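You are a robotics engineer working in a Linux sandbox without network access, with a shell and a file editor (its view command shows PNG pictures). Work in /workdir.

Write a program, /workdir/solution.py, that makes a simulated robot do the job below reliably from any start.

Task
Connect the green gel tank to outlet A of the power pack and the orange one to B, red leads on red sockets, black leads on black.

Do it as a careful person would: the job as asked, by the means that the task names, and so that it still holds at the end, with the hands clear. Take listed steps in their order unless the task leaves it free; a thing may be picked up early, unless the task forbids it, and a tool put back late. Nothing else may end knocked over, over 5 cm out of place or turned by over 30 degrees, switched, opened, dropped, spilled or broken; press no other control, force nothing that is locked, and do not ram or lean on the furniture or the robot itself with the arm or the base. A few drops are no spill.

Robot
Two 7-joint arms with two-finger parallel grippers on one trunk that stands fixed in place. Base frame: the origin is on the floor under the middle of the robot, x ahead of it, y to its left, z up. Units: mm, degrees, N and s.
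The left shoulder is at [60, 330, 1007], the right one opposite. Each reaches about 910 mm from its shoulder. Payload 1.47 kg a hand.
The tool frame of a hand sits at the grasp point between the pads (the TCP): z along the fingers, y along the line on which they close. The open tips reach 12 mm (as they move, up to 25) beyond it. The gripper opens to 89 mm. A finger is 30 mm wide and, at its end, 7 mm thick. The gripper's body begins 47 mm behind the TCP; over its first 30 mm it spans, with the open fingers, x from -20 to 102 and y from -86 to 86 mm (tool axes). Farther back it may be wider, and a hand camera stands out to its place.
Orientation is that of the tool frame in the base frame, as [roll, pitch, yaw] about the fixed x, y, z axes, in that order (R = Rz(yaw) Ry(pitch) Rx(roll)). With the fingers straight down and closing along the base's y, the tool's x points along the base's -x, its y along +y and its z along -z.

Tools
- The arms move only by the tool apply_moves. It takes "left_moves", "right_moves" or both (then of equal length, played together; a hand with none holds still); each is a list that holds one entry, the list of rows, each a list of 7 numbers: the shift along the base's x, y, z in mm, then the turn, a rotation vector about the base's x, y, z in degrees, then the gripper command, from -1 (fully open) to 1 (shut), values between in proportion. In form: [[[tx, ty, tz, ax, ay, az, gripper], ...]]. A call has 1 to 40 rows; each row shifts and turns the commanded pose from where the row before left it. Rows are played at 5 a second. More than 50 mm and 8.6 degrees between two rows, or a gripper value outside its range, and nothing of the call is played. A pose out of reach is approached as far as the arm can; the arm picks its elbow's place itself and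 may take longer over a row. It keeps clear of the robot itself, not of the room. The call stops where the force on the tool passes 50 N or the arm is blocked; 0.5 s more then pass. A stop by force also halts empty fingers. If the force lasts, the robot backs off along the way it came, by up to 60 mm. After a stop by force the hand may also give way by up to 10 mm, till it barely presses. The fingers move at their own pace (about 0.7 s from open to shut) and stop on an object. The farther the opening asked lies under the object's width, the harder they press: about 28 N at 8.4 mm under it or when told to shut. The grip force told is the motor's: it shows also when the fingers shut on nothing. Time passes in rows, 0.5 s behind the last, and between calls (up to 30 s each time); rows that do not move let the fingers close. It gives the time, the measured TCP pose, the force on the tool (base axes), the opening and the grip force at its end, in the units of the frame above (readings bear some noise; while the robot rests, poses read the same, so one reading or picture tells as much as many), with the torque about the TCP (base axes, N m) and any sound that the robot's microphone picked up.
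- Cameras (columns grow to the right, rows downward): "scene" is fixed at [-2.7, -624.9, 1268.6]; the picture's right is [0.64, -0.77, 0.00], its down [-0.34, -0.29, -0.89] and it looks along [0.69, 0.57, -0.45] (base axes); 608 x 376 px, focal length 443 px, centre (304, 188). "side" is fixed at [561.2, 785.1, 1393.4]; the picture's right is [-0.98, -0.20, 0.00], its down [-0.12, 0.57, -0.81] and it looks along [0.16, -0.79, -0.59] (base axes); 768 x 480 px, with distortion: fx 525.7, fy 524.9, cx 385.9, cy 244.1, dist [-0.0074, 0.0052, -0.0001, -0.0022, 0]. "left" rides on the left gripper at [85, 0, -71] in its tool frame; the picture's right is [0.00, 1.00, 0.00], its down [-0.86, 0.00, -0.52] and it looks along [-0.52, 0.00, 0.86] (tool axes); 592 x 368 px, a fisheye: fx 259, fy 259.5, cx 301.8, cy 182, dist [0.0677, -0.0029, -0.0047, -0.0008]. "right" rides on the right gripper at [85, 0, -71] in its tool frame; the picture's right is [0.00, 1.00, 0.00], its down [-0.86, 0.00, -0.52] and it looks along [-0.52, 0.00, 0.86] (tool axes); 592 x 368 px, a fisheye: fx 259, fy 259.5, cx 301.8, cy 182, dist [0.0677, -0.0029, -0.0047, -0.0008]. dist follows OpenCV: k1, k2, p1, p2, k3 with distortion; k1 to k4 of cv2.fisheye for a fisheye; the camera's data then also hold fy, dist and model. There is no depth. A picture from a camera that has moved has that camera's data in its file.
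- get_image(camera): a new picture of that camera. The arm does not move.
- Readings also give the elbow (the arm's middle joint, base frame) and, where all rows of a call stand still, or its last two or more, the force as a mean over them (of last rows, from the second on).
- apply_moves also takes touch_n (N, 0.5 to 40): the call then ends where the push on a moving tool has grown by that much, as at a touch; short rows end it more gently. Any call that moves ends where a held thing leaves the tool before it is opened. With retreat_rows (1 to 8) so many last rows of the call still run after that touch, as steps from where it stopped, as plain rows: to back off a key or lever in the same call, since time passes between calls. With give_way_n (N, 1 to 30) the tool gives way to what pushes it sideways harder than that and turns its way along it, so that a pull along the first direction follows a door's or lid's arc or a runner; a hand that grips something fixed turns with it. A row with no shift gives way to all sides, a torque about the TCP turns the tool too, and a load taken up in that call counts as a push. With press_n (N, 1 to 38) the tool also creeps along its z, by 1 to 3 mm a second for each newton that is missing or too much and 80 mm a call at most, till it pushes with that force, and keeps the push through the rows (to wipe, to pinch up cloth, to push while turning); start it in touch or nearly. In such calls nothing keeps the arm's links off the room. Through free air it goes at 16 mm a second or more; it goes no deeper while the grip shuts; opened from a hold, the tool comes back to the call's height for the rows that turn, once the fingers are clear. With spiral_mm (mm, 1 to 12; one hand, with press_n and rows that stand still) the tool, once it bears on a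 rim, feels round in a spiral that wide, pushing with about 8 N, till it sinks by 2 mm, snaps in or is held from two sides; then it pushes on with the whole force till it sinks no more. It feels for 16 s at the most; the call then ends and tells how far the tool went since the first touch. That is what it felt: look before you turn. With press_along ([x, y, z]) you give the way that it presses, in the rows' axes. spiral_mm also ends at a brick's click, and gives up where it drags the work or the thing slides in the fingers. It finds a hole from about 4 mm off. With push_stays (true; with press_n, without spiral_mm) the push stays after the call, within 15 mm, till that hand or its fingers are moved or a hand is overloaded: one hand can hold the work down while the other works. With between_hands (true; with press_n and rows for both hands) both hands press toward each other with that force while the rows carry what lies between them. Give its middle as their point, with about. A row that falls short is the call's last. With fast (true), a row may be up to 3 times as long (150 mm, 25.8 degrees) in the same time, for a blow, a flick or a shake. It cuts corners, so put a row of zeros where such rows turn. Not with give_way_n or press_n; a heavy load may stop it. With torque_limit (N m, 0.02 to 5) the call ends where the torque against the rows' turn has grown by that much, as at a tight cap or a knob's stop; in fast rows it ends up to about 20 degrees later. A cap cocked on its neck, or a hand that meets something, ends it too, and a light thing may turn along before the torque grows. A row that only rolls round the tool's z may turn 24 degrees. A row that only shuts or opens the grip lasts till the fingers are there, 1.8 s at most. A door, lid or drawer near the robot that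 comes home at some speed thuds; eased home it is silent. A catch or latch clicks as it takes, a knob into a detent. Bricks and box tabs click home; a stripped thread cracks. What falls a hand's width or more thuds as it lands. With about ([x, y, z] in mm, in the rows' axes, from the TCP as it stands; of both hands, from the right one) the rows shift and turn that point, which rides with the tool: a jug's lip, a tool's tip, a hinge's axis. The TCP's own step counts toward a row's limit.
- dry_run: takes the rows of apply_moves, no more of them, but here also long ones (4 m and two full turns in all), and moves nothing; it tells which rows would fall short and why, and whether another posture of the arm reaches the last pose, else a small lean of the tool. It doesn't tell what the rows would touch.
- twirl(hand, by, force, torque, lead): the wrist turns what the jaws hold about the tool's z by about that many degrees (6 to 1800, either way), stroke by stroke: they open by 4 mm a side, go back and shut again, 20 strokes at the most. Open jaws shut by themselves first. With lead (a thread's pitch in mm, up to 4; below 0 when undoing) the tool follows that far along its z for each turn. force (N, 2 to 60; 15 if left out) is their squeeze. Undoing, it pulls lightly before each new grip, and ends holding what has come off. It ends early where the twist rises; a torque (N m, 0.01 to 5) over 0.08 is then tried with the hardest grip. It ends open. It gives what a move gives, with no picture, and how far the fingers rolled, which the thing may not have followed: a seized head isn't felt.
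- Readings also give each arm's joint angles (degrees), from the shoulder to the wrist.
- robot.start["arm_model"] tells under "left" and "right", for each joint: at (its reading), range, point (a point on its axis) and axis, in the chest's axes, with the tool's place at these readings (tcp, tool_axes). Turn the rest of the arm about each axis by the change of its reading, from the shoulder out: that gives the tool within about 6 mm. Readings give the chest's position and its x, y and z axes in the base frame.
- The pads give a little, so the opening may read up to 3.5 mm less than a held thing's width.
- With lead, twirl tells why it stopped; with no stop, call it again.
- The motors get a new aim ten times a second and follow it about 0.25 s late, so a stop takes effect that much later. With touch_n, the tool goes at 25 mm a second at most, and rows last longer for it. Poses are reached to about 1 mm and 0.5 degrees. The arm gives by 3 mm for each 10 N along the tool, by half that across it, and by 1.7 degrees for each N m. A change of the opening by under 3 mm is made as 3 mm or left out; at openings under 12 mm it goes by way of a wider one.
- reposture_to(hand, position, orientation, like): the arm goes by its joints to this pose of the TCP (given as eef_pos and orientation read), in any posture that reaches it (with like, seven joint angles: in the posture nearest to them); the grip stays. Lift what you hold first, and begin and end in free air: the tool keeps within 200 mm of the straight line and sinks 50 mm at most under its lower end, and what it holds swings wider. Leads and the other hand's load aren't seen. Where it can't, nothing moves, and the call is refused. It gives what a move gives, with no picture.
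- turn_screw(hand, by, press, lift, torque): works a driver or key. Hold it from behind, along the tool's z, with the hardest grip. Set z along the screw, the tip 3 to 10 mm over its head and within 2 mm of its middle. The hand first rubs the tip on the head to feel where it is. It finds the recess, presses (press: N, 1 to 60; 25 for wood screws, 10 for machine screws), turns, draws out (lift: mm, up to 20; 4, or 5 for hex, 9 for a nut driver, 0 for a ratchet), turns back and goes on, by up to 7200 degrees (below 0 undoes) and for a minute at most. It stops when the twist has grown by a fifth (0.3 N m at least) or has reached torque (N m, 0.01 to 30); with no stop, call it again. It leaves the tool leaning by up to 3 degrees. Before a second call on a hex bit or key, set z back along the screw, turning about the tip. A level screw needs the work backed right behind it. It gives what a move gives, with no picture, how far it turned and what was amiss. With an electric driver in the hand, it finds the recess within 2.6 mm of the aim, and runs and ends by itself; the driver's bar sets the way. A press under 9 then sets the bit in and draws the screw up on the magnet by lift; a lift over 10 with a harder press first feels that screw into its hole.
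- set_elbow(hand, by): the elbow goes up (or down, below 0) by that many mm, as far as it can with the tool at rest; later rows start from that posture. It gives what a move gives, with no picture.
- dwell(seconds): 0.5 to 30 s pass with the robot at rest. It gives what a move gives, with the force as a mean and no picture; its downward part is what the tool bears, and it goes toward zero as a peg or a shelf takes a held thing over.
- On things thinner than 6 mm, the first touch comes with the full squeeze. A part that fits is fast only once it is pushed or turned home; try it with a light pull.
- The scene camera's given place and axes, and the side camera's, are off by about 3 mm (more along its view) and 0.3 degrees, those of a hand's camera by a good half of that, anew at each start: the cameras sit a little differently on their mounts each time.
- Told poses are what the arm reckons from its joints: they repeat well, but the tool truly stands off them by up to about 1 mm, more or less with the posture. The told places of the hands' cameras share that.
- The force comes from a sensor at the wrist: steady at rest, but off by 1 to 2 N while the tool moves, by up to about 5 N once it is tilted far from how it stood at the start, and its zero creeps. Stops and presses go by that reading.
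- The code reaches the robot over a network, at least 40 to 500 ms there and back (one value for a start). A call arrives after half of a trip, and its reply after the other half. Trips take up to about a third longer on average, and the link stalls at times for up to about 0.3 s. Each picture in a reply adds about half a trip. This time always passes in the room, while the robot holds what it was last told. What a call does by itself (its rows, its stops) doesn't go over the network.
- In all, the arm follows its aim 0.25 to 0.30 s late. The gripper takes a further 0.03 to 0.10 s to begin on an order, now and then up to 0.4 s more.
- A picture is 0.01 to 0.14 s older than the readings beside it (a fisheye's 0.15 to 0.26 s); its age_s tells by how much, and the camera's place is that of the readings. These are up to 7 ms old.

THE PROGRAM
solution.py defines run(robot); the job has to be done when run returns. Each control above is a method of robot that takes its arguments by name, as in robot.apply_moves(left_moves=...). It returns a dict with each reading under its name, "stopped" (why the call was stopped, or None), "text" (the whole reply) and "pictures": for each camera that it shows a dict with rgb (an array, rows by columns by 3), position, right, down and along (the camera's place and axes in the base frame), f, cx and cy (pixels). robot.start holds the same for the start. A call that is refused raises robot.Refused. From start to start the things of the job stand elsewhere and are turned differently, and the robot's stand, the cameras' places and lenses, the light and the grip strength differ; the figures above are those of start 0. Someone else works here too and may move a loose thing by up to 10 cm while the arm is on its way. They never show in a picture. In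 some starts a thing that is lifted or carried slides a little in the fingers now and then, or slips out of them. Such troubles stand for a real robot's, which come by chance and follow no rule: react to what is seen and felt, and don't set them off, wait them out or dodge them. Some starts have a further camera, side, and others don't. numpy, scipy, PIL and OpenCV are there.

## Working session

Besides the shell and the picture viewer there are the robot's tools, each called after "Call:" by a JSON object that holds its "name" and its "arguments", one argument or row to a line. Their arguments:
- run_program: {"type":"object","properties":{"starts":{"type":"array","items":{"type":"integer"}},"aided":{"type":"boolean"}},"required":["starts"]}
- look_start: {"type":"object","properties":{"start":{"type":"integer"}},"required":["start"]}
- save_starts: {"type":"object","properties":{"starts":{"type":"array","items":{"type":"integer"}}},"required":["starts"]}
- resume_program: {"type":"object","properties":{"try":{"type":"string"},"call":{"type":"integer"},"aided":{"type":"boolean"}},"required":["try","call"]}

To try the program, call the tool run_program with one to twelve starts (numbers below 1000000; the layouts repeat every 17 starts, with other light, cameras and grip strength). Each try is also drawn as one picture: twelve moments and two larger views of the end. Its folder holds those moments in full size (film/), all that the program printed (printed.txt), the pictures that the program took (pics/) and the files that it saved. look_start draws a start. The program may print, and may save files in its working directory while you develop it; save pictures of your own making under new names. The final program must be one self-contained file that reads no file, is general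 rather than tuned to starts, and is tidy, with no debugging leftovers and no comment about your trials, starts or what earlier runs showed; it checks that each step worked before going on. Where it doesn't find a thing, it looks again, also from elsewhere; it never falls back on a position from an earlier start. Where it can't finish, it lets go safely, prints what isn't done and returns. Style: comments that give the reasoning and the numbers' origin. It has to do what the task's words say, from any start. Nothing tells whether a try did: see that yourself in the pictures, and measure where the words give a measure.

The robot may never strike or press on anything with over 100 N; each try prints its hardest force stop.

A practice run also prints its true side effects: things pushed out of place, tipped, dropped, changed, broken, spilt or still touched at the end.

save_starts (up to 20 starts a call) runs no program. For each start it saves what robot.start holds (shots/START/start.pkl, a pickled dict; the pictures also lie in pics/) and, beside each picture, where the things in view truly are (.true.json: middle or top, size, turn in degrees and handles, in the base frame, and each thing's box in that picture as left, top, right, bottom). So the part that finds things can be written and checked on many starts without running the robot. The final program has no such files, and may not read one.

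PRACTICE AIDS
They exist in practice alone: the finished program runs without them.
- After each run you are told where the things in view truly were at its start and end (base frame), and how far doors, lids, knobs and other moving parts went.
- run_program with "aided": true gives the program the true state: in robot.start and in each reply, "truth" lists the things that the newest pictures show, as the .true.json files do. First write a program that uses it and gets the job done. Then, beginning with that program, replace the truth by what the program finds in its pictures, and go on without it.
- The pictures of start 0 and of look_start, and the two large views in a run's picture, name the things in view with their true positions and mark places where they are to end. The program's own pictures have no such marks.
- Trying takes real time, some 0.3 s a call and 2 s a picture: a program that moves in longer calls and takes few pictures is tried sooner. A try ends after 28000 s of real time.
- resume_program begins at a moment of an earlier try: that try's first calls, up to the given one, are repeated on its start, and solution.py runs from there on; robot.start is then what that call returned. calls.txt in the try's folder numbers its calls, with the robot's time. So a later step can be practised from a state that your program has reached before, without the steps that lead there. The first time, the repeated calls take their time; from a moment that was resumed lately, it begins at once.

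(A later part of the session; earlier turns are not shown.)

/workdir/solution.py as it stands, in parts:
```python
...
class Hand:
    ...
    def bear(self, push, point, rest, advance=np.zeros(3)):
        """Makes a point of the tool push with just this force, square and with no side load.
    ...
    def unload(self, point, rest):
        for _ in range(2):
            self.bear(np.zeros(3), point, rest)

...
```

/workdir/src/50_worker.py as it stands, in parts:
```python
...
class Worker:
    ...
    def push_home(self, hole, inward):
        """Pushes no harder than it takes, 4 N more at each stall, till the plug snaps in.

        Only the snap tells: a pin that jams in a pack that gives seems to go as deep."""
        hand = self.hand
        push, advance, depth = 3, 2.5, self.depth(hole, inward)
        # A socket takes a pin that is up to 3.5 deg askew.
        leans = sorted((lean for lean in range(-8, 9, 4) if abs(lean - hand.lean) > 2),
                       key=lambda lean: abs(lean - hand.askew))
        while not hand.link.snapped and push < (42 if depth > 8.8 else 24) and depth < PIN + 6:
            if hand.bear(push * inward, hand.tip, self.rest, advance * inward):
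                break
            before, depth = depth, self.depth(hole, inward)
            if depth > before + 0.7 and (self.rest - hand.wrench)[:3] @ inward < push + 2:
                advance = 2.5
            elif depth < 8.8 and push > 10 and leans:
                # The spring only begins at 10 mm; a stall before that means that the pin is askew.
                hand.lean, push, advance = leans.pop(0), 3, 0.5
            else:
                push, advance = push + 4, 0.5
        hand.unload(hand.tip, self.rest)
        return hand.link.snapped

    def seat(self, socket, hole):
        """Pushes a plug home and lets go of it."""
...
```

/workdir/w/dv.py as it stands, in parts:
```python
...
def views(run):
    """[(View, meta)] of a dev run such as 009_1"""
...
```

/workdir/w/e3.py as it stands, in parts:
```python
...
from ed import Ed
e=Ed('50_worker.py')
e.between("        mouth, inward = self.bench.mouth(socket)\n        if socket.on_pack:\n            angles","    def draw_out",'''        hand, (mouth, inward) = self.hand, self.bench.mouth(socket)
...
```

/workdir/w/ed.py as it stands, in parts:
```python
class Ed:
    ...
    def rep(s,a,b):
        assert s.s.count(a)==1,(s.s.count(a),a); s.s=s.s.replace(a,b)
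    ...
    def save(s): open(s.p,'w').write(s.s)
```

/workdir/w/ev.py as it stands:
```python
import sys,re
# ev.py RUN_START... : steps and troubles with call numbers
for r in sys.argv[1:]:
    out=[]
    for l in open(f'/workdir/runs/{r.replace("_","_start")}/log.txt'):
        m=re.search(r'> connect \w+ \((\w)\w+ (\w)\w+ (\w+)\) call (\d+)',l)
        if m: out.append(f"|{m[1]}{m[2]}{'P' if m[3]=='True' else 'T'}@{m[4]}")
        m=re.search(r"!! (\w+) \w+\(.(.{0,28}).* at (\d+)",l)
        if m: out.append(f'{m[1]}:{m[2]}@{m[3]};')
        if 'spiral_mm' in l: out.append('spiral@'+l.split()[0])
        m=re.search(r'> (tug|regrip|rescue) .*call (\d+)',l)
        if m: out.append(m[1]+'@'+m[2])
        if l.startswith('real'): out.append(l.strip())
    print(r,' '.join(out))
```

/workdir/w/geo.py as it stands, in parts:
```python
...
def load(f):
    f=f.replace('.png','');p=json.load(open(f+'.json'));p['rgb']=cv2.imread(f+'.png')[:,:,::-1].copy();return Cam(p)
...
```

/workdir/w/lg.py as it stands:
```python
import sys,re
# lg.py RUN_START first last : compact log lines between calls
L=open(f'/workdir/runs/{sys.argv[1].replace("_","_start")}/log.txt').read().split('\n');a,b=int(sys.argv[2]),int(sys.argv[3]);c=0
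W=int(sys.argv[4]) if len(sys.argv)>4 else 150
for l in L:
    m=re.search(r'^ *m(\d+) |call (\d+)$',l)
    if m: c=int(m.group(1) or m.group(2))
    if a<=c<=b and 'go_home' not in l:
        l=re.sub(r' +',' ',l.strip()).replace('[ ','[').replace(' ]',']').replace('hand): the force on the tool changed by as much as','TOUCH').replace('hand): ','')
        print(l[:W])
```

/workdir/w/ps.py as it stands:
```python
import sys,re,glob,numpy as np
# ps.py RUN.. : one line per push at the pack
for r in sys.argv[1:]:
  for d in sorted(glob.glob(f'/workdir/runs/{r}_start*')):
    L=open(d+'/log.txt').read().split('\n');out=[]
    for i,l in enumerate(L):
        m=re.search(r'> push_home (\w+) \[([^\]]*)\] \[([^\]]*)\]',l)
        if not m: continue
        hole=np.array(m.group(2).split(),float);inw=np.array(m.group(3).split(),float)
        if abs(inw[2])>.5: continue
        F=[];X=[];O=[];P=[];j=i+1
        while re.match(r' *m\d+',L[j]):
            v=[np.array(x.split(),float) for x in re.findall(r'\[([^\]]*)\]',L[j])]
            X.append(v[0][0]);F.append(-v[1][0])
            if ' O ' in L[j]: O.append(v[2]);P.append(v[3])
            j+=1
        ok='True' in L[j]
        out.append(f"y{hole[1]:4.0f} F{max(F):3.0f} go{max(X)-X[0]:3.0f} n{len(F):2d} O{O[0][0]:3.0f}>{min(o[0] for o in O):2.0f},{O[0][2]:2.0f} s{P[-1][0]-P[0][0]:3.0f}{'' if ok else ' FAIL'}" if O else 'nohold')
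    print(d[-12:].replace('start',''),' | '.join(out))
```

```bash
cd /workdir; python3 w/ps.py 063; for s in 204001 204002 204004 204005 204007 204008 204011 204016; do python3 w/ev.py 063_$s; done; grep -h -i "blocked\|other arm" runs/063_*/log.txt | cut -c1-200
```

```text
_204001 y-104 F 22 go 11 n10 O 11>10,27 s  0 | y -62 F 19 go 11 n10 O 10> 8,27 s -0 | y-156 F 12 go  8 n 9 O  9> 8,22 s -0 | y-198 F 25 go 12 n14 O 10> 6,22 s -0
_204002 y  10 F  9 go  9 n 9 O  8> 8,26 s  0 | y  51 F 25 go 11 n11 O  8> 8,25 s -0 | y -42 F  9 go  9 n 8 O  6> 6,26 s  0 | y -84 F 19 go 11 n10 O  8> 5,24 s -0
_204004 y   6 F 27 go 11 n12 O 10> 8,26 s -0 | y  48 F  9 go  8 n 8 O  7> 6,26 s -0 | y -47 F 24 go 10 n12 O 10> 9,24 s -0 | y -89 F 17 go 10 n10 O 10>10,24 s  0
_204005 y  15 F 21 go 11 n10 O 12>11,25 s  0 | y  57 F 18 go 10 n10 O 11>10,24 s  0 | y -38 F 29 go 11 n11 O  9> 9,26 s  0 | y -79 F 19 go  5 n 9 O  6> 6,26 s  0
_204007 y  98 F 16 go 10 n10 O 10> 9,23 s -0 | y 141 F 14 go  9 n10 O 10> 9,23 s  0 | y  47 F 20 go 10 n11 O 10> 8,26 s -0 | y   5 F 12 go  9 n 9 O 12>11,26 s  0
_204008 y   6 F  9 go  8 n 8 O  9> 9,25 s  0 | y  48 F 11 go 10 n 9 O 11>10,24 s -0 | y -46 F 18 go 10 n10 O 11>10,24 s  0 | y -89 F 19 go 10 n 9 O 12>11,23 s -0
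_204011 y   7 F 23 go 11 n10 O 12>11,24 s -0 | y  49 F 23 go 11 n11 O  9> 8,24 s -0 | y -45 F 18 go  7 n10 O  9> 8,24 s  0 | y -87 F 15 go  7 n 9 O  8> 7,24 s  0
_204016 y  55 F 14 go  9 n 9 O  8> 8,26 s -0 | y  97 F 12 go  9 n 8 O 10> 9,24 s -0 | y   4 F 28 go  9 n12 O  6> 6,28 s  0 | y -37 F 28 go  8 n12 O  8> 8,27 s  0
063_204001 |grT@26 spiral@m66 |grP@80 |gbT@152 |gbP@202 |obT@256 |obP@310 |orT@375 |orP@428 real 2056.85
063_204002 |grT@22 spiral@m56 |grP@71 |gbT@126 pick_up:the plug sits badly in the f@138; |gbP@194 pick_up:the plug sits badly in the f@217; |obT@301 |obP@349 |orT@401 |orP@445 real 2690.27
063_204004 |grT@22 |grP@68 |gbT@141 |gbP@187 |obT@240 |obP@285 |orT@345 |orP@388 real 1827.53
063_204005 |grT@22 |grP@64 |gbT@123 |gbP@167 |obT@242 |obP@285 |orT@343 |orP@383 real 2138.37
063_204007 |grT@22 |grP@63 |gbT@138 |gbP@181 |obT@237 |obP@286 |orT@344 |orP@389 real 1856.31
063_204008 |grT@22 spiral@m75 |grP@86 |gbT@160 spiral@m194 |gbP@208 |obT@284 |obP@351 carry_to_pack:the lead caught on the way t@475; |orT@554 |orP@599 real 2584.62
063_204011 |grT@21 |grP@66 |gbT@140 |gbP@187 |obT@244 |obP@307 |orT@359 |orP@403 real 1910.45
063_204016 |grT@21 |grP@67 |gbT@139 |gbP@189 |obT@241 |obP@310 |orT@385 |orP@428 real 2141.31
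```

```bash
cd /workdir && cat > w/zs.py <<'EOF'
import sys,pickle,glob,numpy as np
# history of the true heights of plugs that sit in tank posts
for d in sorted(glob.glob(f'/workdir/runs/{sys.argv[1]}_start*')):
    M=pickle.load(open(d+'/views.pkl','rb'));H={}
    for m in M:
        for t in m['truth'] or []:
            c=np.array(t['centre'])
            if 'plug' in t['name'] and 832<c[2]<840 and t['tilt']<8:
                h=H.setdefault((t['name'][0],c[1]>0 if 'start204001' not in d else c[1]>-100),[])
                if not h or abs(h[-1][1]-c[2])>0.25: h.append((m['call'],round(float(c[2]),1)))
    print(d[-6:],*[f'{k[0]}{"LR"[not k[1]]} {v}' for k,v in H.items()],sep=' | ')
EOF
python3 w/zs.py 063; python3 w/zs.py 045
```

```text
204001 | rL [(81, 834.0)] | bL [(203, 835.0)] | bR [(311, 835.0)] | rR [(429, 834.0)]
204002 | rL [(72, 834.0)] | bL [(195, 835.0)] | bR [(350, 834.0)] | rR [(446, 834.0)]
204004 | rL [(69, 835.0)] | bL [(188, 836.0)] | bR [(286, 834.0)] | rR [(389, 834.0)]
204005 | rL [(65, 834.0)] | bL [(168, 834.0)] | bR [(286, 834.0)] | rR [(384, 835.0)]
204007 | rL [(64, 835.0)] | bL [(182, 834.0)] | bR [(287, 834.0)] | rR [(390, 836.0)]
204008 | rL [(87, 835.0)] | bL [(209, 834.0)] | bR [(352, 834.0)] | rR [(600, 834.0)]
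204011 | rL [(67, 835.0)] | bL [(188, 834.0)] | bR [(308, 834.0)] | rR [(404, 834.0)]
204016 | rL [(68, 835.0)] | bL [(190, 834.0)] | bR [(311, 835.0)] | rR [(429, 834.0)]
153001 | rL [(78, 834.0)] | bL [(201, 834.0)] | bR [(311, 834.0)] | rR [(415, 835.0)]
153002 | rL [(69, 834.0)] | bL [(215, 834.0)] | bR [(332, 834.0)] | rR [(435, 834.0)]
153004 | rL [(66, 834.0)] | bL [(181, 834.0)] | bR [(282, 834.0)] | rR [(392, 834.0)]
153005 | rL [(95, 834.0)] | bL [(199, 834.0)] | bR [(318, 834.0)] | rR [(416, 834.0)]
153006 | rL [(65, 835.0)] | bL [(182, 835.0)] | bR [(282, 835.0)] | rR [(375, 834.0)]
153008 | rL [(91, 834.0)] | bL [(217, 834.0)] | bR [(361, 834.0)] | rR [(490, 834.0)]
153011 | rL [(69, 834.0)] | bL [(189, 834.0)] | bR [(306, 834.0)] | rR [(403, 834.0)]
153012 | bL [(69, 834.0)] | rL [(170, 834.0)] | bR [(269, 834.0)] | rR [(392, 834.0)]
153013 | rL [(91, 834.0)] | bL [(213, 835.0)] | bR [(310, 834.0)] | rR [(409, 834.0)]
153014 | rL [(86, 835.0)] | bL [(183, 834.0)] | bR [(287, 834.0)] | rR [(381, 835.0)]
153015 | rL [(68, 834.0)] | bL [(170, 834.0)] | bR [(323, 834.0)] | rR [(428, 835.0)]
153016 | rL [(67, 835.0)] | bL [(186, 834.0)] | bR [(305, 835.0)] | rR [(419, 834.0)]
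```

```bash
cd /workdir && python3 w/lg.py 063_204004 168 184 150 | grep -v "^v\|held"; echo; python3 w/lg.py 063_204007 370 386 150 | grep -v "^v\|held"; echo;  python3 w/lg.py 063_204007 268 283 150 | grep -v "^v\|held"
```

```text
m168 l t350 4 [718.7 174.7 865.3] F [0. 0.2 0.1] w 11.5 J [-26 48 27 103 106 59 -157]
m169 l t352 24 [718.6 174.6 855.5] F [0.4 0.2 0.5] w 11.5 J [-25 50 27 102 106 60 -158] TOUCH
m170 l t354 5 [722.1 178.4 864.4] F [0. 0.3 0.2] w 11.5 J [-25 48 27 102 106 59 -157]
m171 l t355 2 [723.7 178. 861.] F [-0.2 0.2 -0.1] w 11.5 J [-25 49 27 101 105 60 -156]
m172 l t356 2 [722.8 178.6 858.] F [0. 0.5 0.1] w 11.5 J [-25 50 27 101 105 60 -157]
m173 l t358 6 [722.6 178.4 854.8] F [-0.2 0.4 -0.2] w 11.5 J [-25 50 26 101 105 60 -158] TOUCH
m174 l t359 3 [722.3 178.5 854.4] F [-1.2 1.5 4.8] w 11.5 J [-25 50 27 101 106 60 -158]
m175 l t360 3 [721.8 178.7 849.8] F [-0.1 0. 1.8] w 11.5 J [-25 51 26 101 105 60 -157]
< enter [734.8 162.4 820.6]
> push_home left [734.8 162.4 820.6] [-0. -0. -1.] call 175
m176 l t362 3 [721.7 179. 846.3] F [-0.5 0.3 2.8] w 11.5 J [-25 51 26 101 105 60 -157]
m177 l t363 3 [721.4 178.7 845.2] F [1. 1. 3.9] w 11.5 J [-25 51 26 101 106 60 -159]
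m178 l t364 3 [721.6 179.2 844.1] F [-2.3 1.6 6.4] w 11.5 J [-25 52 26 100 105 61 -158]
m179 l t365 3 [721.7 178.9 843.7] F [-0.4 0.3 7.] w 11.5 J [-25 51 26 101 106 60 -158]
m180 l t367 3 [721.4 178.9 840.9] F [1.2 0.1 7.3] w 11.5 J [-25 52 26 100 106 60 -158] snap
m181 l t368 3 [721.6 178.9 840.9] F [1.2 0.3 -1.4] w 11.5 J [-25 52 26 100 105 60 -158]
m182 l t370 3 [721.6 178.9 840.9] F [-0.1 0.5 -1.2] w 11.5 J [-25 52 26 100 105 60 -158]
< push_home True
m183 l t371 1 [721.7 178.9 841.] F [0.1 0.5 -0.2] w 22.5 J [-25 52 26 100 105 60 -158]
> withdraw left (green black False) call 183
m184 l t372 5 [695.6 215.8 845.2] F [0.1 0.3 -0.2] w 22.5 J [-29 48 25 107 103 64 -158]

m370 r t794 2 [574.8 -128.3 858.9] F [1.6 0. -0.9] w 11.9 J [-5 29 7 135 124 78 -168]
m371 r t796 2 [574.8 -128.2 856.7] F [1.5 0. -0.8] w 11.9 J [-5 29 7 134 124 78 -168]
m372 r t797 6 [575.1 -127.6 849.6] F [1. -1.5 2.1] w 11.9 J [-5 31 6 134 124 78 -169]
< enter [585.6 -112.2 821.6]
> push_home right [585.6 -112.2 821.6] [-0. -0. -1.] call 372
m373 r t799 3 [574.8 -127.7 848.4] F [1.4 -0.4 4.4] w 11.9 J [-5 31 6 134 124 79 -169]
m374 r t800 3 [575. -127.5 846.] F [2. 1.3 2.9] w 11.9 J [-5 31 6 134 124 78 -169]
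m375 r t801 3 [574.7 -127.5 843.6] F [0.5 -0.7 7.3] w 11.9 J [-5 32 6 133 124 78 -170]
m376 r t802 3 [574.9 -127.8 842.9] F [1.3 -0.7 9.3] w 11.9 J [-5 32 6 133 123 79 -169]
m377 r t804 3 [574.7 -127.5 842.7] F [0.5 -0.6 11.6] w 11.9 J [-5 32 6 133 124 79 -170]
m378 r t805 3 [575. -127.6 842.] F [0.4 -0.9 14.9] w 11.9 J [-5 32 6 133 124 79 -170]
m379 r t806 3 [575. -127.6 840.8] F [1.8 0.8 16.] w 11.9 J [-5 32 6 133 124 79 -170]
m380 r t808 3 [575. -127.8 839.8] F [-0.4 -1.8 17.8] w 11.9 J [-5 33 6 133 124 79 -170]
m381 r t809 3 [575.2 -127.7 839.6] F [0.4 0.1 19.6] w 11.9 J [-5 33 6 133 124 79 -170]
m382 r t810 3 [575.4 -127.3 839.5] F [1.9 -0.4 20.9] w 11.9 J [-5 32 6 133 124 79 -170] snap
m383 r t811 3 [574.7 -127.8 838.8] F [3.6 0.7 -4.7] w 11.9 J [-5 33 6 133 124 79 -170]
m384 r t812 3 [575. -127.7 839.3] F [-1.2 -0.3 -1.8] w 11.9 J [-5 33 6 133 124 79 -170]
< push_home True
m385 r t814 1 [576. -127.6 839.] F [1.4 0.1 -0.8] w 21.6 J [-5 33 6 133 124 79 -170]
> withdraw right (orange red False) call 385
m386 r t815 5 [550.2 -164.6 842.8] F [1.5 0.1 -0.8] w 21.6 J [-8 30 3 138 118 82 -170]

m268 r t570 5 [723.1 -123. 863.2] F [1.4 0. -0.7] w 11.1 J [-19 49 27 101 112 56 -160]
m269 r t572 2 [723.2 -122.3 859.3] F [1.2 -0.1 -0.5] w 11.1 J [-19 50 27 101 112 57 -160]
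m270 r t573 2 [724.2 -122.1 856.3] F [1.1 0. -0.6] w 11.1 J [-19 50 27 100 112 57 -160]
m271 r t574 6 [723. -122.1 850.2] F [0. -0.6 2.4] w 11.1 J [-19 51 27 100 112 57 -161]
< enter [736.3 -103.4 821.]
> push_home right [736.3 -103.4 821.] [-0. -0. -1.] call 271
m272 r t576 3 [723.2 -122.6 849.1] F [-1.7 -1.6 4.8] w 11.1 J [-19 52 26 100 111 58 -160]
m273 r t577 3 [723.2 -122.5 848.6] F [1.8 0.2 6.4] w 11.1 J [-19 51 26 100 112 57 -160]
m274 r t578 3 [723. -122.5 844.8] F [3.7 1.9 5.7] w 11.1 J [-19 52 26 100 112 58 -161]
m275 r t580 3 [723.3 -122.5 843.5] F [0.2 -0.8 12.1] w 11.1 J [-19 52 26 100 113 57 -161]
m276 r t581 3 [723.2 -122.6 843.] F [-0.6 -1.4 13.9] w 11.1 J [-19 52 26 99 112 58 -161]
m277 r t582 3 [723. -122.4 842.9] F [-1.5 -1. 15.2] w 11.1 J [-19 52 26 99 112 58 -161]
m278 r t583 3 [723. -122.1 842.4] F [2.7 1.7 18.] w 11.1 J [-18 52 26 99 112 58 -161]
m279 r t584 3 [722.9 -122.3 838.] F [3.8 1.1 16.7] w 11.1 J [-18 53 26 99 112 58 -161] snap
m280 r t586 4 [722.9 -122.4 837.9] F [2.8 -0.9 -1.6] w 11.1 J [-18 52 26 99 112 58 -161]
m281 r t587 3 [723. -122.4 837.9] F [1.5 1. -3.8] w 11.1 J [-18 52 26 99 112 58 -161]
< push_home True
m282 r t588 1 [723.6 -123.4 838.5] F [1.2 -0.1 -0.5] w 21.9 J [-18 53 26 99 112 58 -161]
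> withdraw right (orange black False) call 282
m283 r t590 5 [698.2 -160.3 842.2] F [1.1 0.1 -1.] w 21.9 J [-23 48 25 106 109 62 -161]
```

```bash
cd /workdir && cat > w/e1.py <<'EOF'
import sys;sys.path.insert(0,'w')
from ed import Ed
e=Ed('50_worker.py')
if 'short of the bottom' not in e.s:
    e.rep('''                push, advance = push + 4, 0.5
        hand.unload(hand.tip, self.rest)
''','''                push, advance = push + 4, 0.5
        if hand.link.snapped:           # which it does 2 mm short of the bottom
            hand.bear(push * inward, hand.tip, self.rest, 3 * inward)
        hand.unload(hand.tip, self.rest)
''')
    e.save()
EOF
python3 w/e1.py; grep -n "def push_home" -A28 src/50_worker.py; ./mk.sh final; rm -rf w/src_064; cp -r src w/src_064; grep -n "open(\|pickle\|_log\|truth" solution.py; awk 'length>110' solution.py | wc -l; md5sum solution.py
```

```text
646:    def push_home(self, hole, inward):
647-        """Pushes no harder than it takes, 4 N more at each stall, till the plug snaps in.
648-
649-        Only the snap tells: a pin that jams in a pack that gives seems to go as deep."""
650-        hand = self.hand
651-        push, advance, depth = 3, 2.5, self.depth(hole, inward)
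652-        # A socket takes a pin that is up to 3.5 deg askew.
653-        leans = sorted((lean for lean in range(-8, 9, 4) if abs(lean - hand.lean) > 2),
654-                       key=lambda lean: abs(lean - hand.askew))
655-        while not hand.link.snapped and push < (42 if depth > 8.8 else 24) and depth < PIN + 6:
656-            if hand.bear(push * inward, hand.tip, self.rest, advance * inward):
657-                break
658-            before, depth = depth, self.depth(hole, inward)
659-            if depth > before + 0.7 and (self.rest - hand.wrench)[:3] @ inward < push + 2:
660-                advance = 2.5
661-            elif depth < 8.8 and push > 10 and leans:
662-                # The spring only begins at 10 mm; a stall before that means that the pin is askew.
663-                hand.lean, push, advance = leans.pop(0), 3, 0.5
664-            else:
665-                push, advance = push + 4, 0.5
666-        if hand.link.snapped:           # which it does 2 mm short of the bottom
667-            hand.bear(push * inward, hand.tip, self.rest, 3 * inward)
668-        hand.unload(hand.tip, self.rest)
669-        return hand.link.snapped
670-
671-    def seat(self, socket, hole):
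672-        """Pushes a plug home and lets go of it."""
673-        try:
674-            if socket.on_pack:
1572 solution.py
2
a75f2b3fae18e615aacaaa0307934c7c  solution.py
```

Call:
{"name": "run_program", "arguments": {
  "starts": [221000,221001,221002,221003,221006,221008,221009,221010,221012,221013,221014,221015],
  "aided": false
}}

```text
start 221000: the program ran to its end; ended at 1101 s after 424 calls; force stops 0; side effects: none; picture: runs/064_start221000/film.png
truly, at the start (base frame, mm): red lead middle [707.0, 269.0, 743.0]; red banana plug middle [556.0, 248.0, 746.0], turned -91.0 degrees; red banana plug middle [557.0, 293.0, 746.0], turned -91.0 degrees; black lead middle [784.0, 311.0, 742.0]; black banana plug middle [630.0, 289.0, 746.0], turned -91.0 degrees; black banana plug middle [631.0, 335.0, 746.0], turned -91.0 degrees; black lead middle [717.0, -321.0, 742.0]; black banana plug middle [563.0, -309.0, 746.0], turned -86.0 degrees; black banana plug middle [566.0, -353.0, 746.0], turned -86.0 degrees; red lead middle [731.0, -494.0, 731.0]; red banana plug middle [594.0, -429.0, 746.0], turned -111.0 degrees; red banana plug middle [579.0, -471.0, 746.0], turned -110.0 degrees; electrophoresis tank middle [662.0, -201.0, 780.0], turned 179.0 degrees; gel power pack middle [719.0, -16.0, 787.0], turned -87.0 degrees; electrophoresis tank middle [670.0, 157.0, 780.0], turned 178.0 degrees
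truly, at the end (base frame, mm): red lead middle [615.0, 123.0, 816.0]; red banana plug middle [595.0, 159.0, 834.0], turned -122.0 degrees; red banana plug middle [629.0, 4.0, 780.0], turned 93.0 degrees; black lead middle [635.0, 169.0, 810.0]; black banana plug middle [745.0, 155.0, 834.0], turned -137.0 degrees; black banana plug middle [628.0, 46.0, 780.0], turned -87.0 degrees; black lead middle [620.0, -189.0, 805.0]; black banana plug middle [737.0, -202.0, 834.0], turned -47.0 degrees; black banana plug middle [634.0, -47.0, 780.0], turned -87.0 degrees; red lead middle [565.0, -205.0, 799.0]; red banana plug middle [636.0, -89.0, 780.0], turned 93.0 degrees; red banana plug middle [587.0, -198.0, 834.0], turned 31.0 degrees; electrophoresis tank middle [662.0, -200.0, 780.0], turned 179.0 degrees; electrophoresis tank middle [670.0, 157.0, 780.0], turned 178.0 degrees; gel power pack middle [720.0, -16.0, 787.0], turned -87.0 degrees
All eight plugs are in.

start 221001: the program ran to its end; ended at 1058 s after 460 calls; force stops 0; side effects: none; picture: runs/064_start221001/film.png
truly, at the start (base frame, mm): red lead middle [764.0, 190.0, 742.0]; red banana plug middle [613.0, 156.0, 746.0], turned -86.0 degrees; red banana plug middle [610.0, 201.0, 746.0], turned -86.0 degrees; black lead middle [811.0, 375.0, 742.0]; black banana plug middle [667.0, 317.0, 746.0], turned -76.0 degrees; black banana plug middle [657.0, 361.0, 746.0], turned -76.0 degrees; black lead middle [754.0, -416.0, 743.0]; black banana plug middle [600.0, -409.0, 746.0], turned -88.0 degrees; black banana plug middle [605.0, -451.0, 746.0], turned -78.0 degrees; red lead middle [814.0, -428.0, 745.0]; red banana plug middle [683.0, -505.0, 746.0], turned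 -55.0 degrees; red banana plug middle [706.0, -541.0, 746.0], turned -48.0 degrees; electrophoresis tank middle [676.0, -319.0, 780.0], turned -179.0 degrees
truly, at the end (base frame, mm): red lead middle [597.0, 34.0, 818.0]; red banana plug middle [604.0, 67.0, 834.0], turned -128.0 degrees; red banana plug middle [641.0, -106.0, 780.0], turned 90.0 degrees; black lead middle [652.0, 38.0, 815.0]; black banana plug middle [641.0, -64.0, 780.0], turned 91.0 degrees; black banana plug middle [753.0, 52.0, 834.0], turned -143.0 degrees; black lead middle [695.0, -278.0, 806.0]; black banana plug middle [751.0, -317.0, 834.0], turned -57.0 degrees; black banana plug middle [642.0, -158.0, 780.0], turned 91.0 degrees; red lead middle [627.0, -283.0, 816.0]; red banana plug middle [601.0, -320.0, 834.0], turned 166.0 degrees; red banana plug middle [642.0, -200.0, 780.0], turned 88.0 degrees; electrophoresis tank middle [678.0, 60.0, 780.0], turned 174.0 degrees; electrophoresis tank middle [676.0, -319.0, 780.0], turned -179.0 degrees; gel power pack middle [730.0, -131.0, 787.0], turned -90.0 degrees
truly, parts that move: tip box lid turns from 0 (shut) to 110 (open) degrees: -0 at the start, -0 to -0 on the way, -0 at the end; tip box lid turns from 0 (shut) to 110 (open) degrees: -0 at the start, -0 to -0 on the way, -0 at the end; tip box lid turns from 0 (shut) to 110 (open) degrees: -0 at the start, -0 to -0 on the way, -0 at the end
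All eight plugs are in.

start 221002: the program ran to its end; ended at 1239 s after 497 calls; force stops 0; side effects: none; picture: runs/064_start221002/film.png
truly, at the start (base frame, mm): red lead middle [787.0, 304.0, 743.0]; red banana plug middle [637.0, 260.0, 746.0], turned -83.0 degrees; red banana plug middle [636.0, 300.0, 746.0], turned -87.0 degrees; black lead middle [728.0, 312.0, 744.0]; black banana plug middle [575.0, 343.0, 746.0], turned -112.0 degrees; black banana plug middle [593.0, 387.0, 746.0], turned -110.0 degrees; black lead middle [777.0, -348.0, 742.0]; black banana plug middle [640.0, -276.0, 746.0], turned -109.0 degrees; black banana plug middle [625.0, -318.0, 746.0], turned -109.0 degrees; red lead middle [710.0, -502.0, 727.0]; red banana plug middle [588.0, -416.0, 746.0], turned -121.0 degrees; red banana plug middle [565.0, -455.0, 746.0], turned -121.0 degrees; electrophoresis tank middle [671.0, 157.0, 780.0], turned -179.0 degrees; foam box middle [595.0, -812.0, 892.0], turned -176.0 degrees; chilled aluminium block middle [595.0, -812.0, 880.0], turned -176.0 degrees; bottle cap middle [489.0, -1004.0, 984.0], turned 114.0 degrees
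truly, at the end (base frame, mm): red lead middle [592.0, 141.0, 822.0]; red banana plug middle [596.0, 155.0, 834.0], turned -161.0 degrees; red banana plug middle [638.0, 9.0, 780.0], turned 92.0 degrees; black lead middle [655.0, 184.0, 819.0]; black banana plug middle [746.0, 159.0, 834.0], turned 13.0 degrees; black banana plug middle [756.0, 253.0, 760.0], turned 159.0 degrees; black lead middle [654.0, -166.0, 812.0]; black banana plug middle [741.0, -185.0, 834.0], turned -57.0 degrees; black banana plug middle [640.0, -43.0, 780.0], turned -87.0 degrees; red lead middle [579.0, -201.0, 788.0]; red banana plug middle [642.0, -85.0, 780.0], turned 92.0 degrees; red banana plug middle [591.0, -189.0, 834.0], turned 32.0 degrees; electrophoresis tank middle [666.0, -187.0, 780.0], turned -179.0 degrees; electrophoresis tank middle [671.0, 157.0, 780.0], turned -179.0 degrees; gel power pack middle [727.0, -13.0, 787.0], turned -88.0 degrees
truly, parts that move: tip box lid turns from 0 (shut) to 110 (open) degrees: -0 at the start, -0 to -0 on the way, -0 at the end
black socket of outlet A: there is no room for the fingers at the plug
black socket of outlet A: there is no room for the fingers at the plug
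black socket of outlet A: the plug is not where it was seen
black socket of outlet A: the plug is not where it was seen
black socket of outlet A: there is no room for the fingers at the plug
black socket of outlet A: the plug is not where it was seen
black socket of outlet A: the plug is not where it was seen
black socket of outlet A: there is no room for the fingers at the plug
black socket of outlet A: there is no room for the fingers at the plug
black socket of outlet A: there is no room for the fingers at the plug
Not done: black socket of outlet A.

start 221003: the program ran to its end; ended at 955 s after 451 calls; force stops 0; side effects: none; picture: runs/064_start221003/film.png
truly, at the start (base frame, mm): red lead middle [803.0, 343.0, 742.0]; red banana plug middle [650.0, 323.0, 746.0], turned -91.0 degrees; red banana plug middle [651.0, 368.0, 746.0], turned -91.0 degrees; black lead middle [761.0, 421.0, 742.0]; black banana plug middle [606.0, 417.0, 746.0], turned -97.0 degrees; black banana plug middle [611.0, 462.0, 746.0], turned -97.0 degrees; black lead middle [796.0, -281.0, 742.0]; black banana plug middle [643.0, -257.0, 746.0], turned -91.0 degrees; black banana plug middle [642.0, -301.0, 746.0], turned -91.0 degrees; red lead middle [742.0, -363.0, 742.0]; red banana plug middle [588.0, -349.0, 746.0], turned -87.0 degrees; red banana plug middle [591.0, -394.0, 746.0], turned -87.0 degrees; electrophoresis tank middle [652.0, -147.0, 780.0], turned -179.0 degrees; gel power pack middle [721.0, 40.0, 787.0], turned -90.0 degrees; electrophoresis tank middle [679.0, 215.0, 780.0], turned -177.0 degrees
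truly, at the end (base frame, mm): red lead middle [582.0, 200.0, 810.0]; red banana plug middle [604.0, 211.0, 834.0], turned -141.0 degrees; red banana plug middle [633.0, 65.0, 780.0], turned 91.0 degrees; black lead middle [646.0, 215.0, 813.0]; black banana plug middle [633.0, 107.0, 780.0], turned 91.0 degrees; black banana plug middle [754.0, 220.0, 834.0], turned -147.0 degrees; black lead middle [643.0, -111.0, 808.0]; black banana plug middle [727.0, -145.0, 834.0], turned -35.0 degrees; black banana plug middle [633.0, 13.0, 780.0], turned -89.0 degrees; red lead middle [529.0, -117.0, 777.0]; red banana plug middle [634.0, -29.0, 780.0], turned 90.0 degrees; red banana plug middle [577.0, -148.0, 834.0], turned -31.0 degrees; electrophoresis tank middle [652.0, -147.0, 780.0], turned -179.0 degrees; electrophoresis tank middle [679.0, 215.0, 780.0], turned -177.0 degrees; gel power pack middle [721.0, 40.0, 787.0], turned -90.0 degrees
truly, parts that move: tip box lid turns from 0 (shut) to 110 (open) degrees: -0 at the start, -0 to -0 on the way, -0 at the end
All eight plugs are in.

start 221006: the program ran to its end; ended at 922 s after 446 calls; force stops 0; side effects: none; picture: runs/064_start221006/film.png
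truly, at the start (base frame, mm): red lead middle [703.0, 311.0, 742.0]; red banana plug middle [554.0, 269.0, 746.0], turned -83.0 degrees; red banana plug middle [548.0, 313.0, 746.0], turned -83.0 degrees; black lead middle [788.0, 391.0, 742.0]; black banana plug middle [634.0, 399.0, 746.0], turned -101.0 degrees; black banana plug middle [643.0, 443.0, 746.0], turned -101.0 degrees; black lead middle [796.0, -291.0, 744.0]; black banana plug middle [642.0, -280.0, 746.0], turned -87.0 degrees; black banana plug middle [646.0, -325.0, 746.0], turned -82.0 degrees; red lead middle [796.0, -349.0, 742.0]; red banana plug middle [644.0, -385.0, 746.0], turned -82.0 degrees; red banana plug middle [665.0, -423.0, 746.0], turned -70.0 degrees; electrophoresis tank middle [672.0, 156.0, 780.0], turned 175.0 degrees; electrophoresis tank middle [665.0, -196.0, 780.0], turned -179.0 degrees
truly, at the end (base frame, mm): red lead middle [581.0, 130.0, 808.0]; red banana plug middle [597.0, 162.0, 834.0], turned -134.0 degrees; red banana plug middle [642.0, -4.0, 780.0], turned 94.0 degrees; black lead middle [638.0, 146.0, 810.0]; black banana plug middle [640.0, 38.0, 780.0], turned 93.0 degrees; black banana plug middle [746.0, 150.0, 834.0], turned -144.0 degrees; black lead middle [661.0, -166.0, 811.0]; black banana plug middle [740.0, -195.0, 834.0], turned -65.0 degrees; black banana plug middle [645.0, -56.0, 780.0], turned 92.0 degrees; red lead middle [589.0, -211.0, 790.0]; red banana plug middle [647.0, -98.0, 780.0], turned 93.0 degrees; red banana plug middle [590.0, -197.0, 834.0], turned -38.0 degrees; electrophoresis tank middle [672.0, 156.0, 780.0], turned 175.0 degrees; electrophoresis tank middle [665.0, -196.0, 780.0], turned -179.0 degrees;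 gel power pack middle [731.0, -25.0, 787.0], turned -87.0 degrees
truly, parts that move: tip box lid turns from 0 (shut) to 110 (open) degrees: -0 at the start, -0 to -0 on the way, -0 at the end
All eight plugs are in.

start 221008: the program ran to its end; ended at 993 s after 490 calls; force stops 0; side effects: none; picture: runs/064_start221008/film.png
truly, at the start (base frame, mm): red lead middle [719.0, 261.0, 742.0]; red banana plug middle [565.0, 272.0, 746.0], turned -102.0 degrees; red banana plug middle [575.0, 316.0, 746.0], turned -102.0 degrees; black lead middle [754.0, 325.0, 742.0]; black banana plug middle [606.0, 367.0, 746.0], turned -114.0 degrees; black banana plug middle [624.0, 408.0, 746.0], turned -114.0 degrees; black lead middle [766.0, -288.0, 743.0]; black banana plug middle [613.0, -307.0, 746.0], turned -74.0 degrees; black banana plug middle [625.0, -351.0, 746.0], turned -74.0 degrees; red lead middle [719.0, -368.0, 742.0]; red banana plug middle [569.0, -405.0, 746.0], turned -68.0 degrees; red banana plug middle [586.0, -447.0, 746.0], turned -68.0 degrees; electrophoresis tank middle [659.0, -206.0, 781.0], turned 175.0 degrees; gel power pack middle [725.0, -20.0, 787.0], turned -90.0 degrees; electrophoresis tank middle [643.0, 170.0, 781.0], turned -175.0 degrees
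truly, at the end (base frame, mm): red lead middle [553.0, 76.0, 793.0]; red banana plug middle [569.0, 163.0, 834.0], turned -135.0 degrees; red banana plug middle [637.0, 6.0, 780.0], turned 90.0 degrees; black lead middle [620.0, 166.0, 812.0]; black banana plug middle [637.0, 48.0, 780.0], turned 90.0 degrees; black banana plug middle [719.0, 175.0, 834.0], turned -141.0 degrees; black lead middle [643.0, -129.0, 782.0]; black banana plug middle [734.0, -212.0, 834.0], turned -51.0 degrees; black banana plug middle [637.0, -46.0, 780.0], turned 90.0 degrees; red lead middle [529.0, -174.0, 783.0]; red banana plug middle [637.0, -88.0, 780.0], turned 90.0 degrees; red banana plug middle [584.0, -199.0, 834.0], turned -32.0 degrees; electrophoresis tank middle [644.0, 169.0, 780.0], turned -176.0 degrees; electrophoresis tank middle [659.0, -206.0, 780.0], turned 175.0 degrees; gel power pack middle [725.0, -20.0, 787.0], turned -90.0 degrees
truly, parts that move: tip box lid turns from 0 (shut) to 110 (open) degrees: -0 at the start, -0 to -0 on the way, -0 at the end
All eight plugs are in.

start 221009: the program ran to its end; ended at 1126 s after 480 calls; force stops 0; side effects: none; picture: runs/064_start221009/film.png
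truly, at the start (base frame, mm): red lead middle [748.0, 257.0, 742.0]; red banana plug middle [594.0, 266.0, 746.0], turned -102.0 degrees; red banana plug middle [603.0, 310.0, 746.0], turned -102.0 degrees; black lead middle [725.0, 358.0, 742.0]; black banana plug middle [571.0, 350.0, 746.0], turned -96.0 degrees; black banana plug middle [575.0, 395.0, 746.0], turned -96.0 degrees; black lead middle [803.0, -300.0, 742.0]; black banana plug middle [649.0, -305.0, 746.0], turned -80.0 degrees; black banana plug middle [657.0, -349.0, 746.0], turned -80.0 degrees; red lead middle [710.0, -396.0, 742.0]; red banana plug middle [557.0, -362.0, 746.0], turned -86.0 degrees; red banana plug middle [560.0, -407.0, 746.0], turned -86.0 degrees; electrophoresis tank middle [666.0, 159.0, 780.0], turned -175.0 degrees
truly, at the end (base frame, mm): red lead middle [578.0, 127.0, 811.0]; red banana plug middle [591.0, 152.0, 834.0], turned -143.0 degrees; red banana plug middle [643.0, -1.0, 780.0], turned 87.0 degrees; black lead middle [636.0, 172.0, 811.0]; black banana plug middle [740.0, 165.0, 834.0], turned -145.0 degrees; black banana plug middle [645.0, 41.0, 780.0], turned -93.0 degrees; black lead middle [669.0, -173.0, 808.0]; black banana plug middle [757.0, -214.0, 834.0], turned -50.0 degrees; black banana plug middle [640.0, -53.0, 780.0], turned 86.0 degrees; red lead middle [592.0, -216.0, 787.0]; red banana plug middle [607.0, -207.0, 834.0], turned -37.0 degrees; red banana plug middle [638.0, -95.0, 780.0], turned 87.0 degrees; electrophoresis tank middle [666.0, 159.0, 780.0], turned -175.0 degrees; electrophoresis tank middle [682.0, -210.0, 780.0], turned 177.0 degrees; gel power pack middle [730.0, -32.0, 787.0], turned -93.0 degrees
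truly, parts that move: tip box lid turns from 0 (shut) to 110 (open) degrees: -0 at the start, -0 to -0 on the way, -0 at the end
All eight plugs are in.

start 221010: the program ran to its end; ended at 933 s after 436 calls; force stops 0; side effects: none; picture: runs/064_start221010/film.png
truly, at the start (base frame, mm): red lead middle [806.0, 266.0, 742.0]; red banana plug middle [653.0, 251.0, 746.0], turned -93.0 degrees; red banana plug middle [655.0, 296.0, 746.0], turned -93.0 degrees; black lead middle [780.0, 408.0, 742.0]; black banana plug middle [629.0, 376.0, 746.0], turned -86.0 degrees; black banana plug middle [626.0, 421.0, 746.0], turned -86.0 degrees; black lead middle [814.0, -291.0, 742.0]; black banana plug middle [661.0, -316.0, 746.0], turned -73.0 degrees; black banana plug middle [674.0, -358.0, 746.0], turned -73.0 degrees; red lead middle [735.0, -462.0, 742.0]; red banana plug middle [596.0, -394.0, 746.0], turned -108.0 degrees; red banana plug middle [583.0, -437.0, 746.0], turned -108.0 degrees; electrophoresis tank middle [645.0, 154.0, 780.0], turned 180.0 degrees; electrophoresis tank middle [665.0, -205.0, 780.0], turned 180.0 degrees; gel power pack middle [713.0, -30.0, 787.0], turned -95.0 degrees
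truly, at the end (base frame, mm): red lead middle [573.0, 134.0, 817.0]; red banana plug middle [571.0, 154.0, 834.0], turned -129.0 degrees; red banana plug middle [628.0, 3.0, 780.0], turned 86.0 degrees; black lead middle [616.0, 153.0, 820.0]; black banana plug middle [632.0, 45.0, 780.0], turned 86.0 degrees; black banana plug middle [720.0, 153.0, 834.0], turned -138.0 degrees; black lead middle [650.0, -169.0, 808.0]; black banana plug middle [740.0, -205.0, 834.0], turned -39.0 degrees; black banana plug middle [624.0, -49.0, 780.0], turned -94.0 degrees; red lead middle [528.0, -184.0, 784.0]; red banana plug middle [620.0, -90.0, 780.0], turned 88.0 degrees; red banana plug middle [590.0, -206.0, 834.0], turned -31.0 degrees; electrophoresis tank middle [645.0, 154.0, 780.0], turned 180.0 degrees; electrophoresis tank middle [665.0, -206.0, 780.0], turned -180.0 degrees; gel power pack middle [714.0, -30.0, 787.0], turned -95.0 degrees
truly, parts that move: tip box lid turns from 0 (shut) to 110 (open) degrees: -0 at the start, -0 to -0 on the way, -0 at the end
All eight plugs are in.

start 221012: the program ran to its end; ended at 1128 s after 476 calls; force stops 0; side effects: none; picture: runs/064_start221012/film.png
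truly, at the start (base frame, mm): red lead middle [814.0, 358.0, 742.0]; red banana plug middle [687.0, 270.0, 746.0], turned -64.0 degrees; red banana plug middle [667.0, 310.0, 746.0], turned -64.0 degrees; black lead middle [705.0, 264.0, 742.0]; black banana plug middle [551.0, 249.0, 746.0], turned -93.0 degrees; black banana plug middle [554.0, 294.0, 746.0], turned -93.0 degrees; black lead middle [759.0, -318.0, 742.0]; black banana plug middle [605.0, -308.0, 746.0], turned -86.0 degrees; black banana plug middle [608.0, -353.0, 746.0], turned -86.0 degrees; red lead middle [799.0, -446.0, 742.0]; red banana plug middle [646.0, -417.0, 746.0], turned -92.0 degrees; red banana plug middle [645.0, -462.0, 746.0], turned -92.0 degrees; electrophoresis tank middle [687.0, -201.0, 780.0], turned 174.0 degrees; electrophoresis tank middle [665.0, 165.0, 780.0], turned 180.0 degrees; gel power pack middle [724.0, -19.0, 787.0], turned -84.0 degrees
truly, at the end (base frame, mm): red lead middle [649.0, 82.0, 822.0]; red banana plug middle [590.0, 165.0, 834.0], turned 145.0 degrees; red banana plug middle [634.0, -2.0, 780.0], turned 96.0 degrees; black lead middle [711.0, 128.0, 807.0]; black banana plug middle [740.0, 165.0, 834.0], turned -128.0 degrees; black banana plug middle [630.0, 40.0, 780.0], turned 96.0 degrees; black lead middle [646.0, -197.0, 810.0]; black banana plug middle [761.0, -209.0, 834.0], turned -41.0 degrees; black banana plug middle [639.0, -54.0, 780.0], turned -84.0 degrees; red lead middle [538.0, -189.0, 797.0]; red banana plug middle [644.0, -95.0, 780.0], turned -86.0 degrees; red banana plug middle [612.0, -194.0, 834.0], turned -35.0 degrees; electrophoresis tank middle [665.0, 165.0, 780.0], turned 180.0 degrees; electrophoresis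 tank middle [687.0, -201.0, 780.0], turned 174.0 degrees; gel power pack middle [724.0, -19.0, 787.0], turned -84.0 degrees
truly, parts that move: tip box lid turns from 0 (shut) to 110 (open) degrees: -0 at the start, -0 to -0 on the way, -0 at the end
All eight plugs are in.

start 221013: the program ran to its end; ended at 1013 s after 458 calls; force stops 0; side effects: none; picture: runs/064_start221013/film.png
truly, at the start (base frame, mm): red lead middle [711.0, 245.0, 742.0]; red banana plug middle [557.0, 257.0, 746.0], turned -103.0 degrees; red banana plug middle [567.0, 300.0, 746.0], turned -103.0 degrees; black lead middle [789.0, 345.0, 742.0]; black banana plug middle [645.0, 402.0, 746.0], turned -120.0 degrees; black banana plug middle [667.0, 441.0, 746.0], turned -120.0 degrees; black lead middle [816.0, -331.0, 742.0]; black banana plug middle [662.0, -313.0, 746.0], turned -88.0 degrees; black banana plug middle [663.0, -358.0, 746.0], turned -88.0 degrees; red lead middle [719.0, -397.0, 742.0]; red banana plug middle [569.0, -358.0, 746.0], turned -96.0 degrees; red banana plug middle [564.0, -403.0, 746.0], turned -96.0 degrees; electrophoresis tank middle [640.0, 163.0, 781.0], turned -178.0 degrees
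truly, at the end (base frame, mm): red lead middle [566.0, 89.0, 791.0]; red banana plug middle [567.0, 161.0, 834.0], turned -130.0 degrees; red banana plug middle [641.0, 7.0, 780.0], turned 89.0 degrees; black lead middle [617.0, 158.0, 814.0]; black banana plug middle [642.0, 49.0, 780.0], turned 89.0 degrees; black banana plug middle [717.0, 162.0, 834.0], turned -141.0 degrees; black lead middle [668.0, -166.0, 811.0]; black banana plug middle [755.0, -193.0, 834.0], turned -40.0 degrees; black banana plug middle [640.0, -45.0, 780.0], turned 89.0 degrees; red lead middle [597.0, -215.0, 786.0]; red banana plug middle [606.0, -210.0, 834.0], turned -38.0 degrees; red banana plug middle [639.0, -87.0, 780.0], turned 88.0 degrees; electrophoresis tank middle [642.0, 161.0, 780.0], turned -180.0 degrees; electrophoresis tank middle [681.0, -201.0, 780.0], turned -173.0 degrees; gel power pack middle [728.0, -20.0, 787.0], turned -91.0 degrees
truly, parts that move: tip box lid turns from 0 (shut) to 110 (open) degrees: -0 at the start, -0 to -0 on the way, -0 at the end; tip box lid turns from 0 (shut) to 110 (open) degrees: -0 at the start, -0 to -0 on the way, -0 at the end; tip box lid turns from 0 (shut) to 110 (open) degrees: -0 at the start, -0 to -0 on the way, -0 at the end
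All eight plugs are in.

start 221014: the program ran to its end; ended at 991 s after 485 calls; force stops 0; side effects: none; picture: runs/064_start221014/film.png
truly, at the start (base frame, mm): red lead middle [769.0, 236.0, 742.0]; red banana plug middle [616.0, 261.0, 746.0], turned -108.0 degrees; red banana plug middle [630.0, 304.0, 746.0], turned -108.0 degrees; black lead middle [757.0, 469.0, 742.0]; black banana plug middle [629.0, 382.0, 746.0], turned -64.0 degrees; black banana plug middle [609.0, 422.0, 746.0], turned -64.0 degrees; black lead middle [803.0, -320.0, 745.0]; black banana plug middle [643.0, -310.0, 746.0], turned -96.0 degrees; black banana plug middle [660.0, -346.0, 746.0], turned -86.0 degrees; red lead middle [767.0, -363.0, 743.0]; red banana plug middle [622.0, -409.0, 746.0], turned -75.0 degrees; red banana plug middle [636.0, -449.0, 746.0], turned -65.0 degrees; electrophoresis tank middle [659.0, 161.0, 781.0], turned -178.0 degrees; gel power pack middle [725.0, -13.0, 787.0], turned -91.0 degrees
truly, at the end (base frame, mm): red lead middle [604.0, 91.0, 799.0]; red banana plug middle [584.0, 159.0, 834.0], turned -123.0 degrees; red banana plug middle [638.0, 14.0, 780.0], turned 89.0 degrees; black lead middle [632.0, 167.0, 811.0]; black banana plug middle [638.0, 56.0, 780.0], turned 89.0 degrees; black banana plug middle [735.0, 161.0, 834.0], turned -144.0 degrees; black lead middle [710.0, -145.0, 797.0]; black banana plug middle [760.0, -185.0, 834.0], turned -16.0 degrees; black banana plug middle [637.0, -38.0, 780.0], turned 89.0 degrees; red lead middle [661.0, -157.0, 814.0]; red banana plug middle [636.0, -80.0, 780.0], turned 89.0 degrees; red banana plug middle [611.0, -200.0, 834.0], turned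 -11.0 degrees; electrophoresis tank middle [659.0, 160.0, 780.0], turned -179.0 degrees; electrophoresis tank middle [686.0, -192.0, 780.0], turned -174.0 degrees; gel power pack middle [725.0, -13.0, 787.0], turned -91.0 degrees
truly, parts that move: tip box lid turns from 0 (shut) to 110 (open) degrees: -0 at the start, -0 to -0 on the way, -0 at the end
All eight plugs are in.

start 221015: the program ran to its end; ended at 1319 s after 526 calls; force stops 0; side effects: none; picture: runs/064_start221015/film.png
truly, at the start (base frame, mm): red lead middle [795.0, 270.0, 742.0]; red banana plug middle [641.0, 264.0, 746.0], turned -96.0 degrees; red banana plug middle [645.0, 309.0, 746.0], turned -96.0 degrees; black lead middle [732.0, 366.0, 742.0]; black banana plug middle [578.0, 377.0, 746.0], turned -103.0 degrees; black banana plug middle [587.0, 421.0, 746.0], turned -103.0 degrees; black lead middle [705.0, -267.0, 742.0]; black banana plug middle [556.0, -309.0, 746.0], turned -66.0 degrees; black banana plug middle [574.0, -350.0, 746.0], turned -66.0 degrees; red lead middle [801.0, -358.0, 742.0]; red banana plug middle [651.0, -397.0, 746.0], turned -67.0 degrees; red banana plug middle [669.0, -439.0, 746.0], turned -67.0 degrees; electrophoresis tank middle [650.0, 147.0, 780.0], turned -179.0 degrees; electrophoresis tank middle [686.0, -206.0, 781.0], turned -176.0 degrees; gel power pack middle [720.0, -26.0, 787.0], turned -89.0 degrees
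truly, at the end (base frame, mm): red lead middle [577.0, 128.0, 818.0]; red banana plug middle [575.0, 146.0, 834.0], turned -145.0 degrees; red banana plug middle [632.0, -1.0, 780.0], turned 91.0 degrees; black lead middle [617.0, 142.0, 817.0]; black banana plug middle [631.0, 41.0, 780.0], turned 91.0 degrees; black banana plug middle [725.0, 149.0, 834.0], turned -147.0 degrees; black lead middle [683.0, -129.0, 789.0]; black banana plug middle [765.0, -196.0, 834.0], turned -41.0 degrees; black banana plug middle [632.0, -53.0, 780.0], turned 91.0 degrees; red lead middle [560.0, -196.0, 779.0]; red banana plug middle [633.0, -95.0, 780.0], turned 91.0 degrees; red banana plug middle [616.0, -211.0, 834.0], turned -33.0 degrees; electrophoresis tank middle [650.0, 147.0, 780.0], turned -179.0 degrees; electrophoresis tank middle [690.0, -203.0, 780.0], turned -174.0 degrees; gel power pack middle [720.0, -26.0, 787.0], turned -89.0 degrees
truly, parts that move: tip box lid turns from 0 (shut) to 110 (open) degrees: -0 at the start, -0 to -0 on the way, -0 at the end
All eight plugs are in.
```

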